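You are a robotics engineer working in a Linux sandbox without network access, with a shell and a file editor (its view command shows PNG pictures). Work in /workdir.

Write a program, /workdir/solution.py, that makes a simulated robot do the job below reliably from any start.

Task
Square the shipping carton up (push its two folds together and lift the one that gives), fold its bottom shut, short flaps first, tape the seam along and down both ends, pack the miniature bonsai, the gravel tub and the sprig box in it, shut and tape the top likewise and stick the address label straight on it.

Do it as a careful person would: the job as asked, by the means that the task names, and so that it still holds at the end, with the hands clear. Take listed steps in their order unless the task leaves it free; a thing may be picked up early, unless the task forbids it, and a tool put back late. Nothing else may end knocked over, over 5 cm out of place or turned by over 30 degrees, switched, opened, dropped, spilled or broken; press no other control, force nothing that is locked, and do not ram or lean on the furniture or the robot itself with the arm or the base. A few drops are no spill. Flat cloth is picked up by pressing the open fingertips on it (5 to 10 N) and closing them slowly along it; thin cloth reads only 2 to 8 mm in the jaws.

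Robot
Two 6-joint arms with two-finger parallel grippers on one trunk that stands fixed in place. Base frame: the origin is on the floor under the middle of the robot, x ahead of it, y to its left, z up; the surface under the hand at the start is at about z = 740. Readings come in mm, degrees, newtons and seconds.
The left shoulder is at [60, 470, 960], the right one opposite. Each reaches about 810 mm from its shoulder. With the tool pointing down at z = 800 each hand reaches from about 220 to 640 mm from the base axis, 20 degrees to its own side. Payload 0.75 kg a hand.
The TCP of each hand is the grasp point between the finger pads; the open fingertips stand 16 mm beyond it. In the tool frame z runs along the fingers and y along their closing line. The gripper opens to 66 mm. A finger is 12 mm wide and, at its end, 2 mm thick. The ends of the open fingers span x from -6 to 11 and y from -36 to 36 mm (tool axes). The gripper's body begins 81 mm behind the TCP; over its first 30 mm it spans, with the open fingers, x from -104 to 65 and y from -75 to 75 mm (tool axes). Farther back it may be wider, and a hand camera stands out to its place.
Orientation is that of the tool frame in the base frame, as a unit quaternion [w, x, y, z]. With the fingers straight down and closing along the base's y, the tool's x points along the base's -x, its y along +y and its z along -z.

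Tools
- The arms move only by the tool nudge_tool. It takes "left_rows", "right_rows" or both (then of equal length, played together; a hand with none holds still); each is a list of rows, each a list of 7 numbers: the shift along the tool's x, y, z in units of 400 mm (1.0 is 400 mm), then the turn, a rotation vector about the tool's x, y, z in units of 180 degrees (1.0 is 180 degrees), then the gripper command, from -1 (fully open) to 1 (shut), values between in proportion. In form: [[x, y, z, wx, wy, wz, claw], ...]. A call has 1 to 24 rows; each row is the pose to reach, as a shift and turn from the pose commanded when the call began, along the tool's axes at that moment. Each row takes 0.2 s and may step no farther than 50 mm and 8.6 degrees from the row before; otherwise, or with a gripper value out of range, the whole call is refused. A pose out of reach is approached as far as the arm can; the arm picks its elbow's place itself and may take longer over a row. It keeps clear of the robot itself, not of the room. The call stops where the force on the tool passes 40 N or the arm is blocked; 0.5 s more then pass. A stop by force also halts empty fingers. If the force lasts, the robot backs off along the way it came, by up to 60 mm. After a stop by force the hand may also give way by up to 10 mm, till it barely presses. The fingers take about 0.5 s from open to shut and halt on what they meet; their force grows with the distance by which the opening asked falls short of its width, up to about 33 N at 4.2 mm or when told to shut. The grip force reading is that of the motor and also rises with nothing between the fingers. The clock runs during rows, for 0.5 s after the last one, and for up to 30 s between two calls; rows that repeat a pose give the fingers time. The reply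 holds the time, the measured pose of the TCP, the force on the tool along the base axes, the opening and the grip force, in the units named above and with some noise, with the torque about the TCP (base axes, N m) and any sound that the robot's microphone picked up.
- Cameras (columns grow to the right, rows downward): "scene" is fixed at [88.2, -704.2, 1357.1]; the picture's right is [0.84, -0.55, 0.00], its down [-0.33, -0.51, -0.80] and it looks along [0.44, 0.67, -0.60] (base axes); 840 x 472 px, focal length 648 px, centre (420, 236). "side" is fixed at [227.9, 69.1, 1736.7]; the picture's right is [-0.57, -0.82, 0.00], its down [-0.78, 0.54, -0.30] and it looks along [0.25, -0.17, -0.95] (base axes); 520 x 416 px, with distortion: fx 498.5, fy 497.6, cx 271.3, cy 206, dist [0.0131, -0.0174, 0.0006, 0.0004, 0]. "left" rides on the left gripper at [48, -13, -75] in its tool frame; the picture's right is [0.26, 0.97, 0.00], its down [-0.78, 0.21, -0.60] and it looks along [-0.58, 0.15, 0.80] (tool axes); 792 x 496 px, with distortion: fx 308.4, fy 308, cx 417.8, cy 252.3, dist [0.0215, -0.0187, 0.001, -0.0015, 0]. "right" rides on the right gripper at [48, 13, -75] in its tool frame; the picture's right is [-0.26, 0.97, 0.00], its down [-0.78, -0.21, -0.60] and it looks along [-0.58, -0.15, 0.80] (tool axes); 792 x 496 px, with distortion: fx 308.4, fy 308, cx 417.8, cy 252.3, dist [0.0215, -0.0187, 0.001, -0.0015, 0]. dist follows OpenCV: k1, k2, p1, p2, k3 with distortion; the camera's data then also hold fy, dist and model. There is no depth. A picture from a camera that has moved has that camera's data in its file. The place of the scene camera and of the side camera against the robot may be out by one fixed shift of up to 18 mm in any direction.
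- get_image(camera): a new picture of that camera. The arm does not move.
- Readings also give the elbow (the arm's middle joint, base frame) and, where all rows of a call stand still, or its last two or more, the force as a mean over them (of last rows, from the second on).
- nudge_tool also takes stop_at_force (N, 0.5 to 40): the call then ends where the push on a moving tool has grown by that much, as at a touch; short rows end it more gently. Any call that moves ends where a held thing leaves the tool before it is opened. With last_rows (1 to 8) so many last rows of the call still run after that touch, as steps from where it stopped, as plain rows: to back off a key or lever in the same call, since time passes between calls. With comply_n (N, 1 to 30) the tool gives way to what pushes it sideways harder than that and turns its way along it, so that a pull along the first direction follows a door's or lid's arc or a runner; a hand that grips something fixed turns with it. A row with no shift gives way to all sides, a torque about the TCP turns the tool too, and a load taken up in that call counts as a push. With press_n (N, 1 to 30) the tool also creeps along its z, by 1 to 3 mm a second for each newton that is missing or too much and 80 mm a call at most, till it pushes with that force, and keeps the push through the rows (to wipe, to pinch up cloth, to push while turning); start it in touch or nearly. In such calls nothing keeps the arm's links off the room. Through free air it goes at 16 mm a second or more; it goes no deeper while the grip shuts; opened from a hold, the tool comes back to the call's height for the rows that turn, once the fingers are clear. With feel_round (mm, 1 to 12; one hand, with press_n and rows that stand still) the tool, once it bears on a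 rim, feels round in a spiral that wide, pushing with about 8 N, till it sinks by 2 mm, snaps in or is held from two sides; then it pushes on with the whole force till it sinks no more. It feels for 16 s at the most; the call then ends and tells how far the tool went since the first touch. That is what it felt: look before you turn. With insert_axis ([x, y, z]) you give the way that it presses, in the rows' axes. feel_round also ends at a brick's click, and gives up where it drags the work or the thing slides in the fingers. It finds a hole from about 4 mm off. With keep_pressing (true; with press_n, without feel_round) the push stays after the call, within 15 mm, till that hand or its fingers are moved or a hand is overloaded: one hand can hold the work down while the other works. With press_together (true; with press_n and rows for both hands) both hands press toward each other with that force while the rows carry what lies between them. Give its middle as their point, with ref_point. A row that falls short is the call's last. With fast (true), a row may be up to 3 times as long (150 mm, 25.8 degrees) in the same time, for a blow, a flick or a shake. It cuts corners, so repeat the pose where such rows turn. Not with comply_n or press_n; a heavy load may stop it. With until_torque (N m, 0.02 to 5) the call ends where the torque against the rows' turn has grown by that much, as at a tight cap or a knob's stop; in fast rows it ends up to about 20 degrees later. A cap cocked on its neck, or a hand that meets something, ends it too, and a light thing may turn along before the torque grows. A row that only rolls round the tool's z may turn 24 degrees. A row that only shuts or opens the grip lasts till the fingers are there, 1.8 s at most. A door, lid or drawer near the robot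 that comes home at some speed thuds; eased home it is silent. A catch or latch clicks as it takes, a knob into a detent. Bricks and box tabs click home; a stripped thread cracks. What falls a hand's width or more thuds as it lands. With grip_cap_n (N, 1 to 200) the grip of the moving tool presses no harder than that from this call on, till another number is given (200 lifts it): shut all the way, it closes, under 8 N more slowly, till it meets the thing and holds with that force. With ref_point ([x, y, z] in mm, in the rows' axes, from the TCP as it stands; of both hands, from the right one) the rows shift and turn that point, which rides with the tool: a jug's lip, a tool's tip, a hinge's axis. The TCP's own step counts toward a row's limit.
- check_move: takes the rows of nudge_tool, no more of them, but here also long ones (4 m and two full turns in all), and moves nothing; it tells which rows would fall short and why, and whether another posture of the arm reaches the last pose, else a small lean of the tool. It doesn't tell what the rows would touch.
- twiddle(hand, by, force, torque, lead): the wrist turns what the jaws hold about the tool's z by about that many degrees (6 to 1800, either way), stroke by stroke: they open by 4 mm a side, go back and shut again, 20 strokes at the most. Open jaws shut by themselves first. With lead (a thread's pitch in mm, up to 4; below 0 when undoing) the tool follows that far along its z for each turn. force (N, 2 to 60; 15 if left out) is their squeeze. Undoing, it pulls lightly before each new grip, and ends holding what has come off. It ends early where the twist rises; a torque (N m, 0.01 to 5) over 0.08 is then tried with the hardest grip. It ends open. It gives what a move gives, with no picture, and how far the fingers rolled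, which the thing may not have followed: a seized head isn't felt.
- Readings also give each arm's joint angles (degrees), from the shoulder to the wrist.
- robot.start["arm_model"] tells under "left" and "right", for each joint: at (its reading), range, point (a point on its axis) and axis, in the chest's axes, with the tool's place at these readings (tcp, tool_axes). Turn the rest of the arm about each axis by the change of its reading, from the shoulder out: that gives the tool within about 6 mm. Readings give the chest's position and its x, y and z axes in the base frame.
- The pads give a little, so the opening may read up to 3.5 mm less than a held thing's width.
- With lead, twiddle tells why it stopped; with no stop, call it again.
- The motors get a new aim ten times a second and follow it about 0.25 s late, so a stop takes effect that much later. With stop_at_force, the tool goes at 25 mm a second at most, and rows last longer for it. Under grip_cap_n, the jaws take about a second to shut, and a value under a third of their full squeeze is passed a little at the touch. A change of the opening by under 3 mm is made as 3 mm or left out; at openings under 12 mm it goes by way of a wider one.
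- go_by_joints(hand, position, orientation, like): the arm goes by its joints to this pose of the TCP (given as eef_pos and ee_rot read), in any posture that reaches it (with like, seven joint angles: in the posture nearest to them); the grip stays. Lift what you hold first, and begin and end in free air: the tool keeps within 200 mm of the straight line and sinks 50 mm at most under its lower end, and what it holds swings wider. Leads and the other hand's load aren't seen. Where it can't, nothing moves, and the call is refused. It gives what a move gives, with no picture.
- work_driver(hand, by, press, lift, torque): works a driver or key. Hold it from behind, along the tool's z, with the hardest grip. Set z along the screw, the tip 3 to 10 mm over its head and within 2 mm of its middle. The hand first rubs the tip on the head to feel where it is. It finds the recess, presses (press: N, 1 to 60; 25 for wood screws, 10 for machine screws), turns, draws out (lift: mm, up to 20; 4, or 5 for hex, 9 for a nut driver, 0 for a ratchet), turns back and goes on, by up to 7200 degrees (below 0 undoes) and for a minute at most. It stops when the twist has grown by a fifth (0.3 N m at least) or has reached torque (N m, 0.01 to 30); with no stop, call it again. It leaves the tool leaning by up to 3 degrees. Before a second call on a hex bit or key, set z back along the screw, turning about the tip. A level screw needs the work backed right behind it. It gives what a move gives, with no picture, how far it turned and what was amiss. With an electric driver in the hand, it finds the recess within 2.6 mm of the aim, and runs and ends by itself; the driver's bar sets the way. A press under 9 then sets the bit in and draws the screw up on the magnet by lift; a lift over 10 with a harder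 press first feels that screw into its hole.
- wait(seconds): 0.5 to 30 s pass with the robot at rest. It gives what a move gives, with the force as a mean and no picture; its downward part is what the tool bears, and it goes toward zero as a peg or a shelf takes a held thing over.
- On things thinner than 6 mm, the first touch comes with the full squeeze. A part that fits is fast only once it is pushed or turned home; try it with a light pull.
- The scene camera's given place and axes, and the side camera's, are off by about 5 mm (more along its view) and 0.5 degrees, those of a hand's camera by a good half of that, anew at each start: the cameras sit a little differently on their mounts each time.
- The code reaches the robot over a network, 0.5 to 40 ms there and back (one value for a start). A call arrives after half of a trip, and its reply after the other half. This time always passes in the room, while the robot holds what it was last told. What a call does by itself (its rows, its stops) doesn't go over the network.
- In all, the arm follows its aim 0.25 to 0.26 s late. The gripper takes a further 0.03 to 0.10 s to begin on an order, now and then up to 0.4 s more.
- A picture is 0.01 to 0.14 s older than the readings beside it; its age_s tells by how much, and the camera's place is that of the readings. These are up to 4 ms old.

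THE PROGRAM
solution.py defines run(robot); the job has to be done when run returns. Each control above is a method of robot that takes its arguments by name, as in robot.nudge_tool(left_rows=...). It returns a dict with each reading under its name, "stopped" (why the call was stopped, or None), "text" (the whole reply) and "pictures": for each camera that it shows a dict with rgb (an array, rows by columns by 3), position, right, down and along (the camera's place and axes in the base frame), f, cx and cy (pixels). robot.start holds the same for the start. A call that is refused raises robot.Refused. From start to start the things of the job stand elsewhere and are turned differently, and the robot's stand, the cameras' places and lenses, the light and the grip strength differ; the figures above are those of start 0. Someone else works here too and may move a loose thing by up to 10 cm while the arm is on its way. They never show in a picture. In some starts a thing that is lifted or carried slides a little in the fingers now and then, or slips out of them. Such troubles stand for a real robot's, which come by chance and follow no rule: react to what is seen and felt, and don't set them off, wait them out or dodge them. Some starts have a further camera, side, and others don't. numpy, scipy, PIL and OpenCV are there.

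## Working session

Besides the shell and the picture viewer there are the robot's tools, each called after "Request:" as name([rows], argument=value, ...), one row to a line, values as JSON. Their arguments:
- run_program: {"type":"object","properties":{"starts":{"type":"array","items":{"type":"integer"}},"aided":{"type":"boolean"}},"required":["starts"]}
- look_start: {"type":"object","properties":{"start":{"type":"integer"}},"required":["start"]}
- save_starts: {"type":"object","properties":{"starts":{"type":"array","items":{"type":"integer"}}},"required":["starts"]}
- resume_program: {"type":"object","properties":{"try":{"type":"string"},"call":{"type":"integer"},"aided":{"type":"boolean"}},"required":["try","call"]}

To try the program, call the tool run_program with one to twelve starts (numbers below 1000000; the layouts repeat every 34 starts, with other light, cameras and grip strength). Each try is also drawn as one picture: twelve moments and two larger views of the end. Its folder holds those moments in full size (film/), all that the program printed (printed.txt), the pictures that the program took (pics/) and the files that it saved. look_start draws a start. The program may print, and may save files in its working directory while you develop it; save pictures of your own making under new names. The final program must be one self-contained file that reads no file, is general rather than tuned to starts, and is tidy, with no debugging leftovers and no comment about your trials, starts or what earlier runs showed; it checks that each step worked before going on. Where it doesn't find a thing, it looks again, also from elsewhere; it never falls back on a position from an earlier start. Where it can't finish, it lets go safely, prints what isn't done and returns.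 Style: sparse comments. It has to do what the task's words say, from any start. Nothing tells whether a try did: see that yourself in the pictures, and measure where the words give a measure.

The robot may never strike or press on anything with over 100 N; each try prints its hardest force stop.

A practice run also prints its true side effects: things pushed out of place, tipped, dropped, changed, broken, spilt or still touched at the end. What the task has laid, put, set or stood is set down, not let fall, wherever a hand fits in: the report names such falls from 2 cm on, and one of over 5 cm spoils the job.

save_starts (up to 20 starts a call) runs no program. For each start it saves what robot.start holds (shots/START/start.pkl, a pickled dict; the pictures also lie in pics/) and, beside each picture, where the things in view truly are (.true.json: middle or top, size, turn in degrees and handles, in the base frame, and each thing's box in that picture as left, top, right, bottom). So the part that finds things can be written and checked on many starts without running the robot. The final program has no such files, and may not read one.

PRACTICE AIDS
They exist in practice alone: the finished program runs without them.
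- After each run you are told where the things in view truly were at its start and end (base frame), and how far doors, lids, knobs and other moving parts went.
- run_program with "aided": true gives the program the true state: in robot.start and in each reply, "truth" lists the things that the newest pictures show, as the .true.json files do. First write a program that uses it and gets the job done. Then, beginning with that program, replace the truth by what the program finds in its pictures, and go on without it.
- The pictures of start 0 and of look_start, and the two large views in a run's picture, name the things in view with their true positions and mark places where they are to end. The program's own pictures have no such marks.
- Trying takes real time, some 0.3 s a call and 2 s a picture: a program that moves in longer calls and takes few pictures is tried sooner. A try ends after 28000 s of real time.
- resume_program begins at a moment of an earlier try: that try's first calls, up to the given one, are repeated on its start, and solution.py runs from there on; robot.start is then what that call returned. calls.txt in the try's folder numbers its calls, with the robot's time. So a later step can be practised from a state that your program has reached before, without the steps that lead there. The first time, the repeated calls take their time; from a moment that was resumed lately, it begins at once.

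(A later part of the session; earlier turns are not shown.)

```bash
cd /workdir && ls && wc -l src/* dev/*
```

```text
__pycache__
dev
last
mk
mo
pics
runs
shots
solution.py
src
start0
tmp
   108 src/a_kin.py
   157 src/b_rig.py
   199 src/c_see.py
    70 dev/aid.py
   103 dev/base.py
    24 dev/cap.py
    39 dev/dry.py
   133 dev/geo.py
    25 dev/gun.py
    25 dev/kin.py
    39 dev/off.py
    23 dev/pack.py
    96 dev/rig.py
    88 dev/rig_old.py
    36 dev/shut.py
    19 dev/splay.py
    30 dev/tape.py
    25 dev/turn.py
    41 dev/x_cal.py
    21 dev/x_cap.py
     4 dev/x_dbg.py
    12 dev/x_fold.py
    29 dev/x_fr.py
    29 dev/x_gun.py
    23 dev/x_gun2.py
    23 dev/x_hull.py
    17 dev/x_ko.py
    17 dev/x_lab.py
    25 dev/x_long.py
    13 dev/x_over.py
    14 dev/x_pen.py
    20 dev/x_roll.py
    17 dev/x_short.py
    24 dev/x_splay.py
    18 dev/x_sq.py
    22 dev/x_sq2.py
     3 dev/x_t.py
    12 dev/x_tape.py
    11 dev/x_tape2.py
     6 dev/x_tape3.py
    31 dev/x_turn.py
    27 dev/x_up.py
  1698 total
```

```bash
cd /workdir && cat src/a_kin.py src/b_rig.py
```

```text
"""Builds, packs, tapes and labels a shipping carton with two arms. Millimetres, degrees and newtons throughout."""
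from copy import copy
from itertools import product

import cv2
import numpy as np
from scipy.spatial.transform import Rotation

HANDS=('left','right')
SIDE={'left':-1,'right':1}
OTHER={'left':'right','right':'left'}
TABLE=740.
UP=np.array([0,0,1.])
Q_LOW=np.array([-175,-104,2,-175,-105,-175.])
Q_HIGH=np.array([175,70,178,175,126,175.])
STIFFNESS=np.array([72,160,136,100,60,20.])
FLANGE_TO_TOOL=np.array([[0,0,1.],[0,1,0],[-1,0,0]])
WRIST=199.6
TIP=16.
norm=np.linalg.norm

class Trouble(Exception):
    """A step did not go as planned."""

#: Geometry and kinematics
def sin(deg): return np.sin(np.radians(deg))
def cos(deg): return np.cos(np.radians(deg))
def rx(deg): c,s=cos(deg),sin(deg); return np.array([[1,0,0],[0,c,-s],[0,s,c]])
def ry(deg): c,s=cos(deg),sin(deg); return np.array([[c,0,s],[0,1,0],[-s,0,c]])
def rz(deg): c,s=cos(deg),sin(deg); return np.array([[c,-s,0],[s,c,0],[0,0,1]])
def spin(vector): return Rotation.from_rotvec(vector,degrees=True).as_matrix()
def spin_of(R): return Rotation.from_matrix(R).as_rotvec(degrees=True)
def wrap(deg,period=360): return (deg+period/2)%period-period/2
def unit(v): return np.asarray(v,float)/norm(v,axis=-1,keepdims=True)
def level(head): return np.array([cos(head),sin(head),0.])
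def bearing(v): return np.degrees(np.arctan2(v[1],v[0]))
def cross(a,b): return a[...,[1,2,0]]*b[...,[2,0,1]]-a[...,[2,0,1]]*b[...,[1,2,0]]
def frame(z,y):
    z=unit(z); y=unit(y-z*(y@z))
    return np.stack([cross(y,z),y,z],1)
def orient(head,down,roll=0.):
    """Tool orientation; at roll 0 the fingers close level and the camera is underneath."""
    return rz(head)@ry(down)@FLANGE_TO_TOOL@rz(roll)
def by_tip(point,R): return point-R[:,2]*TIP,R
def shoulder(hand): return np.array([60,-470.*SIDE[hand],960])
def chain(hand,q):
    """TCP, tool axes, and a point on and the direction of each joint axis."""
    s=SIDE[hand]; base=shoulder(hand); waist=rz(s*q[0]); upper=waist@ry(q[1]); fore=upper@ry(q[2]-90)
    elbow=base+upper@[60,0,300]; wrist=elbow+fore[:,0]*300; flange=fore@rx(s*q[3])@ry(q[4])
    axes=np.array([s*UP,upper[:,1],upper[:,1],s*fore[:,0],flange[:,1],s*flange[:,0]])
    return wrist+flange[:,0]*WRIST,flange@rx(s*q[5])@FLANGE_TO_TOOL,np.array([base,base,elbow,wrist,wrist,wrist]),axes
def fk(hand,q): return chain(hand,q)[:2]
def chains(hand,Q):
    """Elbows, wrists, TCPs and tool axes of many postures at once."""
    s=SIDE[hand]
    def about(axis,deg): return Rotation.from_rotvec(deg[:,None]*np.eye(3)[axis],degrees=True).as_matrix()
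    upper=about(2,s*Q[:,0])@about(1,Q[:,1]); fore=upper@about(1,Q[:,2]-90)
    elbow=shoulder(hand)+upper@[60,0,300]; wrist=elbow+fore[...,0]*300
    flange=fore@about(0,s*Q[:,3])@about(1,Q[:,4])@about(0,s*Q[:,5])
    return elbow,wrist,wrist+flange[...,0]*WRIST,flange@FLANGE_TO_TOOL
def ik(hand,p,R,near=None):
    s=SIDE[hand]; wrist=p-R[:,2]*WRIST-shoulder(hand); r=np.hypot(*wrist[:2]); span=norm(wrist); upper=np.hypot(60,300)
    if not 60<span<upper+299: return None
    lean=np.arctan2(r,wrist[2])-np.arccos((upper**2+span**2-300**2)/(2*upper*span))
    pitch=np.degrees(np.arctan2(upper*np.cos(lean)-wrist[2],r-upper*np.sin(lean)))
    q2=np.degrees(lean-np.arctan2(60,300)); M=(rz(bearing(wrist))@ry(pitch)).T@R@FLANGE_TO_TOOL.T
    hand_angles=np.degrees([s*np.arctan2(M[1,0],-M[2,0]),np.arccos(np.clip(M[0,0],-1,1)),s*np.arctan2(M[0,1],M[0,2])])
    q=np.array([s*bearing(wrist),q2,pitch-q2+90,*hand_angles])
    if near is None: return q
    options=np.array([q,flipped(q)]); options[:,3::2]=near[3::2]+wrap(options[:,3::2]-near[3::2])
    return options[np.abs(options-near).sum(1).argmin()]
def flipped(q): return np.array([*q[:3],wrap(q[3]+180),-q[4],wrap(q[5]+180)])
def jacobian(hand,q):
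    p,_,points,axes=chain(hand,q)
    return np.vstack([cross(axes,p-points).T/1000,axes.T])
def slack(hand,q):
    """How far each joint sags under the arm's weight, and how far friction makes it trail."""
    p,_,points,axes=chain(hand,q); base,elbow,wrist=points[1:4]; load=np.zeros(6)
    for mass,centre,n in((.8,base+.68*(elbow-base),2),(.75,elbow+.6*(wrist-elbow),3),(.95,(wrist+p)/2,6)):
        load[:n]+=(cross(centre-points[:n],-UP*mass*.00981)*axes[:n]).sum(1)
    return load*[0,.135,.15,.3,.15,0],np.array([.21,.2+.05*abs(load[1]),.42,.1,.1,.22])
def hand_balls(hand,gap):
    """Spheres (x, y, z, radius) that cover the gripper, in tool axes."""
    fingers=[(0,s*(gap/2+y),z,r) for s in(-1,1) for y,z,r in((1,12,6),(4,0,11),(8,-18,17),(12,-40,24),(12,-62,26))]
    rail=[(x,y,-85,18) for x in(-17,17) for y in(-60,-30,0,30,60)]
    body=[(-5,0,-115,42),(0,0,-160,42),(0,0,-200,45),(-90,0,-113,35),(-55,0,-110,25),(50,13*SIDE[hand],-85,25)]
    return np.array(fingers+rail+body,float)
def arm_balls(hand,Q,gap,load=()):
    elbow,wrist,p,R=chains(hand,np.atleast_2d(Q)); balls=np.vstack([hand_balls(hand,gap),*load]); t=np.linspace(0,.85,5)[:,None]
    centres=[p[:,None]+balls[:,:3]@R.transpose(0,2,1),elbow[:,None]+(wrist-elbow)[:,None]*t,shoulder(hand)+(elbow-shoulder(hand))[:,None]*t[2:]]
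    return np.concatenate(centres,1),np.r_[balls[:,3],[40]*5,[50]*3]
def spare(hand,Q):
    """Least room to the joint limits, the wrist's singularity, full stretch and the robot's trunk."""
    Q=np.atleast_2d(Q); centres,radii=arm_balls(hand,Q,66); stretch=norm(chains(hand,Q)[1]-shoulder(hand),axis=1).max()
    trunk=(np.maximum(centres[...,0]-174,centres[...,2]-846)-radii).min()+6
    return min((Q-Q_LOW).min(),(Q_HIGH-Q).min(),np.abs(Q[:,4]).min()-10,(592-stretch)*.7,trunk)
def postures(hand,path):
    """The better of the two wrist branches along a path of poses: its spare room and joint angles."""
    Q=[]
    for p,R,*_ in path:
        Q.append(ik(hand,p,R,Q[-1] if Q else None))
        if Q[-1] is None: return -99,None
    Q=np.array(Q); other=(Q-Q[0])*[1,1,1,1,-1,1]+flipped(Q[0])
    return max(((spare(hand,x),x) for x in(Q,other)),key=lambda option:min(option[0],20)+3*(option[1][0,4]>0))
def block(centre,head,size): return np.array(centre,float),rz(head),np.array(size,float)/2
def block_gap(thing,points):
    centre,R,half=thing; beyond=np.abs((points-centre)@R)-half
    return norm(np.maximum(beyond,0),axis=-1)+np.minimum(beyond.max(-1),0)

#: Moving the soft arms
class Arm:
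    """One arm: what it was told, what it should reach, and the errors learnt for it."""
    def __init__(self,hand,reading):
        self.hand=hand; self.offset=np.zeros(6); self.mount=np.zeros(6); self.gap=66.; self.load=()
        self.update(reading); self.forget(); camera=reading['pictures'][hand]; p,R=self.read
        self.lens=(R.T@(np.array(camera['position'])-p),R.T@camera_axes(camera))
    def update(self,reading):
        w,x,y,z=reading[self.hand+'_ee_rot']
        self.read=(np.array(reading[self.hand+'_eef_pos'],float),Rotation.from_quat([x,y,z,w]).as_matrix())
        self.angles=self.refined(np.delete(reading[self.hand+'_joint angles'],2),*self.read)
        self.opening=reading[self.hand+'_opening']
    def refined(self,q,p,R):
        """Joint readings sharpened by the finer reading of the tool's pose."""
        rough,axes=fk(self.hand,q); J=jacobian(self.hand,q); J[:3]*=5
        error=np.r_[(p-rough)/200,np.radians(spin_of(R@axes.T))]
        return q+np.degrees(np.linalg.solve(J.T@J+.01*np.eye(6),J.T@error))
    def forget(self):
        self.told=self.read; self.lost=True; self.goal=None; self.bias=np.zeros(6); self.way=np.zeros(6); self.exert()
    def exert(self,force=(0,0,0),torque=(0,0,0)): self.wrench=np.r_[force,torque].astype(float)
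    @property
    def q(self): return self.angles+self.offset
    @property
    def pose(self): return fk(self.hand,self.q)
    @property
    def aim(self): return self.goal or self.pose
    @property
    def miss(self): return self.pose[0]-self.aim[0]
    def give(self,direction):
        """Millimetres that the tool yields for each newton along a direction."""
        lever=direction@jacobian(self.hand,self.q)[:3]
        return 1000*(lever*lever/STIFFNESS).sum()
    def line(self,p,R=None,gap=None,step=40.):
        p0,R0=self.aim; turn=np.zeros(3) if R is None else spin_of(R0.T@R)
        n=int(max(1,np.ceil(norm(p-p0)/step),np.ceil(norm(turn)/7)))
        return [(p0+(p-p0)*k/n,R0@spin(turn*k/n),gap) for k in range(1,n+1)]
    def commands(self,path):
        """Poses to ask for so that the tool truly follows the path and exerts its wrench."""
        q=moved=self.q; out=[]
        for p,R,*gap in path:
            q=ik(self.hand,p,R,q)
            if q is None or abs(q[4])<6: raise Trouble(f'the {self.hand} hand cannot reach {np.round(p)}')
            sag,friction=slack(self.hand,q); going=np.abs(q-moved)>.06
            self.way=np.where(going,np.sign(q-moved),self.way*.7); moved=np.where(going,q,moved)
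            strain=np.degrees(jacobian(self.hand,q).T@self.wrench/STIFFNESS)
            asked=np.clip(q-self.offset-sag+friction*self.way+self.bias+strain,Q_LOW+.3,Q_HIGH-.3)
            out.append((*fk(self.hand,asked),gap[0] if gap else None))
        self.goal=tuple(path[-1][:2])
        return out

class Rig:
    """Both arms, the cameras and the things that the arms must keep clear of."""
    def __init__(self,robot):
        self.robot=robot; self.arms={hand:Arm(hand,robot.start) for hand in HANDS}
        self.things={}; self.heard=''; self.scene_error=np.zeros(6); self.tints={}
    def __getitem__(self,hand): return self.arms[hand]
    def call(self,control,**arguments):
        try: reply=getattr(self.robot,control)(**arguments)
        except self.robot.Refused as refusal: raise Trouble(f'{control} was refused: {refusal}')
        for arm in self.arms.values(): arm.update(reply)
        self.heard+=' '+(reply.get('heard') or '')
        return reply
    def wait(self,seconds): self.call('wait',seconds=seconds)
    def play(self,paths,**options):
        """Runs a path of (position, orientation, finger gap) for one hand or both together."""
        n=max(map(len,paths.values())); asked={h:self[h].commands(path+path[-1:]*(n-len(path))) for h,path in paths.items()}
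        rows={h:[] for h in paths}; last={h:self[h].told for h in paths}
        for k in range(n):
            steps={h:(asked[h][k][0]-last[h][0],spin_of(last[h][1].T@asked[h][k][1])) for h in paths}
            m=int(max(max(norm(shift)/49,norm(turn)/8.4) for shift,turn in steps.values()))+1
            for h,(shift,turn) in steps.items():
                rows[h]+=[(last[h][0]+shift*j/m,last[h][1]@spin(turn*j/m),asked[h][k][2]) for j in range(1,m+1)]; last[h]=asked[h][k]
        n=len(rows[h])
        for batch in np.array_split(np.arange(n),(n+23)//24):
            arguments={}
            for h in paths:
                arm=self[h]; p0,R0=arm.told; arguments[h+'_rows']=[]
                for p,R,gap in(rows[h][k] for k in batch):
                    arm.gap=arm.gap if gap is None else gap
                    row=(*((p-p0)@R0/400),*(spin_of(R0.T@R)/180),np.clip(1-arm.gap/33,-1,1))
                    arguments[h+'_rows'].append([float(value) for value in row])
                arm.told=(p,R)
            reply=self.call('nudge_tool',**arguments,**options)
            why=reply['stopped'] or next((line for line in reply['text'].split('\n') if 'out of reach' in line),None)
            if why:
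                for h in HANDS:
                    if h in paths or h in why: self[h].forget()
                raise Trouble(why)
    def move(self,hand,p,R=None,gap=None,step=40.): self.play({hand:self[hand].line(p,R,gap,step)})
    def shift(self,hand,by,gap=None,step=40.): self.move(hand,self[hand].aim[0]+by,None,gap,step)
    def move_both(self,poses,step=40.): self.play({h:self[h].line(*pose,step=step) for h,pose in poses.items()})
    def grip(self,hands,gap,rows=4,**options): self.play({h:[(*self[h].aim,gap)]*rows for h in hands},**options)
    def settle(self,*hands,tolerance=1.,tries=4,most=1.5):
        """Trims the joints' aim until the tools stand where they should."""
        for _ in range(tries):
            off=[self[h] for h in hands if norm(self[h].miss)>tolerance]
            if not off: break
            for arm in off: arm.bias=np.clip(arm.bias+.85*(ik(arm.hand,*arm.aim,arm.q)-arm.q),-most,most)
            self.play({arm.hand:[arm.aim] for arm in off})
    def hop(self,hand,q):
        """Goes by the joints, which also makes the commanded pose known again."""
        arm=self[hand]; asked=np.clip(q-arm.offset-slack(hand,q)[0],Q_LOW+.3,Q_HIGH-.3); p,R=fk(hand,asked); x,y,z,w=Rotation.from_matrix(R).as_quat().tolist()
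        self.call('go_by_joints',hand=hand,position=p.tolist(),orientation=[w,x,y,z],like=np.insert(asked,2,0).tolist())
        arm.told=(p,R); arm.goal=fk(hand,q); arm.lost=False
    def clearance(self,hand,Q,gap=None,skip=(),alone=False):
        """Distance from the arm to the table, the trunk, the known things and the other arm, for each posture."""
        arm,other=self[hand],self[OTHER[hand]]; centres,radii=arm_balls(hand,Q,arm.gap if gap is None else gap,arm.load)
        gaps=[block_gap(thing,centres) for name,thing in self.things.items() if name not in skip]
        gaps.append(np.maximum(centres[...,0]-174,centres[...,2]-846)+8+30*alone)
        if 'table' not in skip: gaps.append(centres[...,2]-TABLE)
        if not alone:
            (others,),sizes=arm_balls(other.hand,other.q,other.gap,other.load)
            squares=(centres**2).sum(-1)[...,None]-2*centres@others.T+(others**2).sum(-1)
            gaps.append((np.sqrt(np.maximum(squares,0))-sizes).min(-1)-10)
        return (np.min(gaps,0)-radii).min(1)
    def rate(self,hand,path,gap=0,skip=('carton','table'),enough=15):
        """How comfortably a hand can follow a path; below zero it cannot."""
        room,Q=postures(hand,path)
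        return room if Q is None else min(room,self.clearance(hand,Q,gap,skip,True).min(),enough)
    def route(self,hand,start,end,gap,room=25.):
        """A way through joint space, found with two random trees."""
        ends=self.clearance(hand,np.array([start,end]),gap)-3; rng=np.random.default_rng(1)
        def span(a,b): return norm((a-b)*[8,8,6,3,4,1.5],axis=-1)
        def free(a,b):
            Q=np.linspace(a,b,int(span(a,b)/22)+2); needed=np.minimum(ends[0]+.1*span(Q,start),ends[1]+.1*span(Q,end))
            return (self.clearance(hand,Q,gap)>=np.minimum(room,needed)).all()
        if free(start,end): return [start,end]
        low=[-60,-80,22,-170,min(16,start[4],end[4]),-170]; trees=([[start]],[[end]])
        for k in range(1500):
            scatter=rng.normal(size=6)*[8,12,12,20,15,20]*rng.uniform(.3,1.5+k/200)
            q=np.clip(start+(end-start)*rng.choice([0,1,rng.random()])+scatter,low,Q_HIGH-8); joined=[]
            for tree in trees:
                branch=min(tree,key=lambda way:span(way[-1],q))
                if free(branch[-1],q): tree.append(branch+[q]); joined.append(branch)
            if len(joined)==2: break
        else: raise Trouble(f'there is no free way for the {hand} hand')
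        way=joined[0]+[q]+joined[1][::-1]
        for _ in range(25):
            i,j=sorted(rng.choice(len(way)-1,2,replace=False)); a,b=(way[n]+(way[n+1]-way[n])*rng.random() for n in(i,j))
            if free(a,b): way=way[:i+1]+[a,b]+way[j+1:]
        return way
    def travel(self,hand,pose,gap=None,then=()):
        """Goes round all known things to a pose, in the posture that suits the path which follows."""
        arm=self[hand]; room,Q=postures(hand,[pose,*then])
        if room<-4: raise Trouble(f'the {hand} hand cannot reach {np.round(pose[0])}')
        if arm.lost: self.hop(hand,arm.q)
        way=self.route(hand,arm.q,Q[0],max(arm.gap,gap or 0)); Q=np.vstack([np.linspace(a,b,30) for a,b in zip(way,way[1:])])
        p,R=chains(hand,Q)[2:]; turns=np.degrees(Rotation.from_matrix(R[:-1].transpose(0,2,1)@R[1:]).magnitude())
        cost=np.r_[0,np.cumsum(np.max([norm(np.diff(p,axis=0),axis=1)/40,turns/7.2,np.abs(np.diff(Q,axis=0)).max(1)/11],0)+1e-9)]
        marks=np.linspace(0,cost[-1],int(cost[-1])+2)[1:]; rows=[]; side=np.sign(arm.q[4]); arm.bias=np.zeros(6); arm.exert()
        for q in np.stack([np.interp(marks,cost,joint) for joint in Q.T],1):
            if q[4]*side>=9: rows.append((*fk(hand,q),gap)); continue
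            if rows: self.play({hand:rows})
            self.hop(hand,q); rows=[]; side=np.sign(q[4])*(abs(q[4])>=9)
        self.play({hand:rows or [(*pose[:2],gap)]})
    def look(self,*cameras): return [View(self,name,self.robot.get_image(camera=name)['pictures'][name]) for name in cameras]
```

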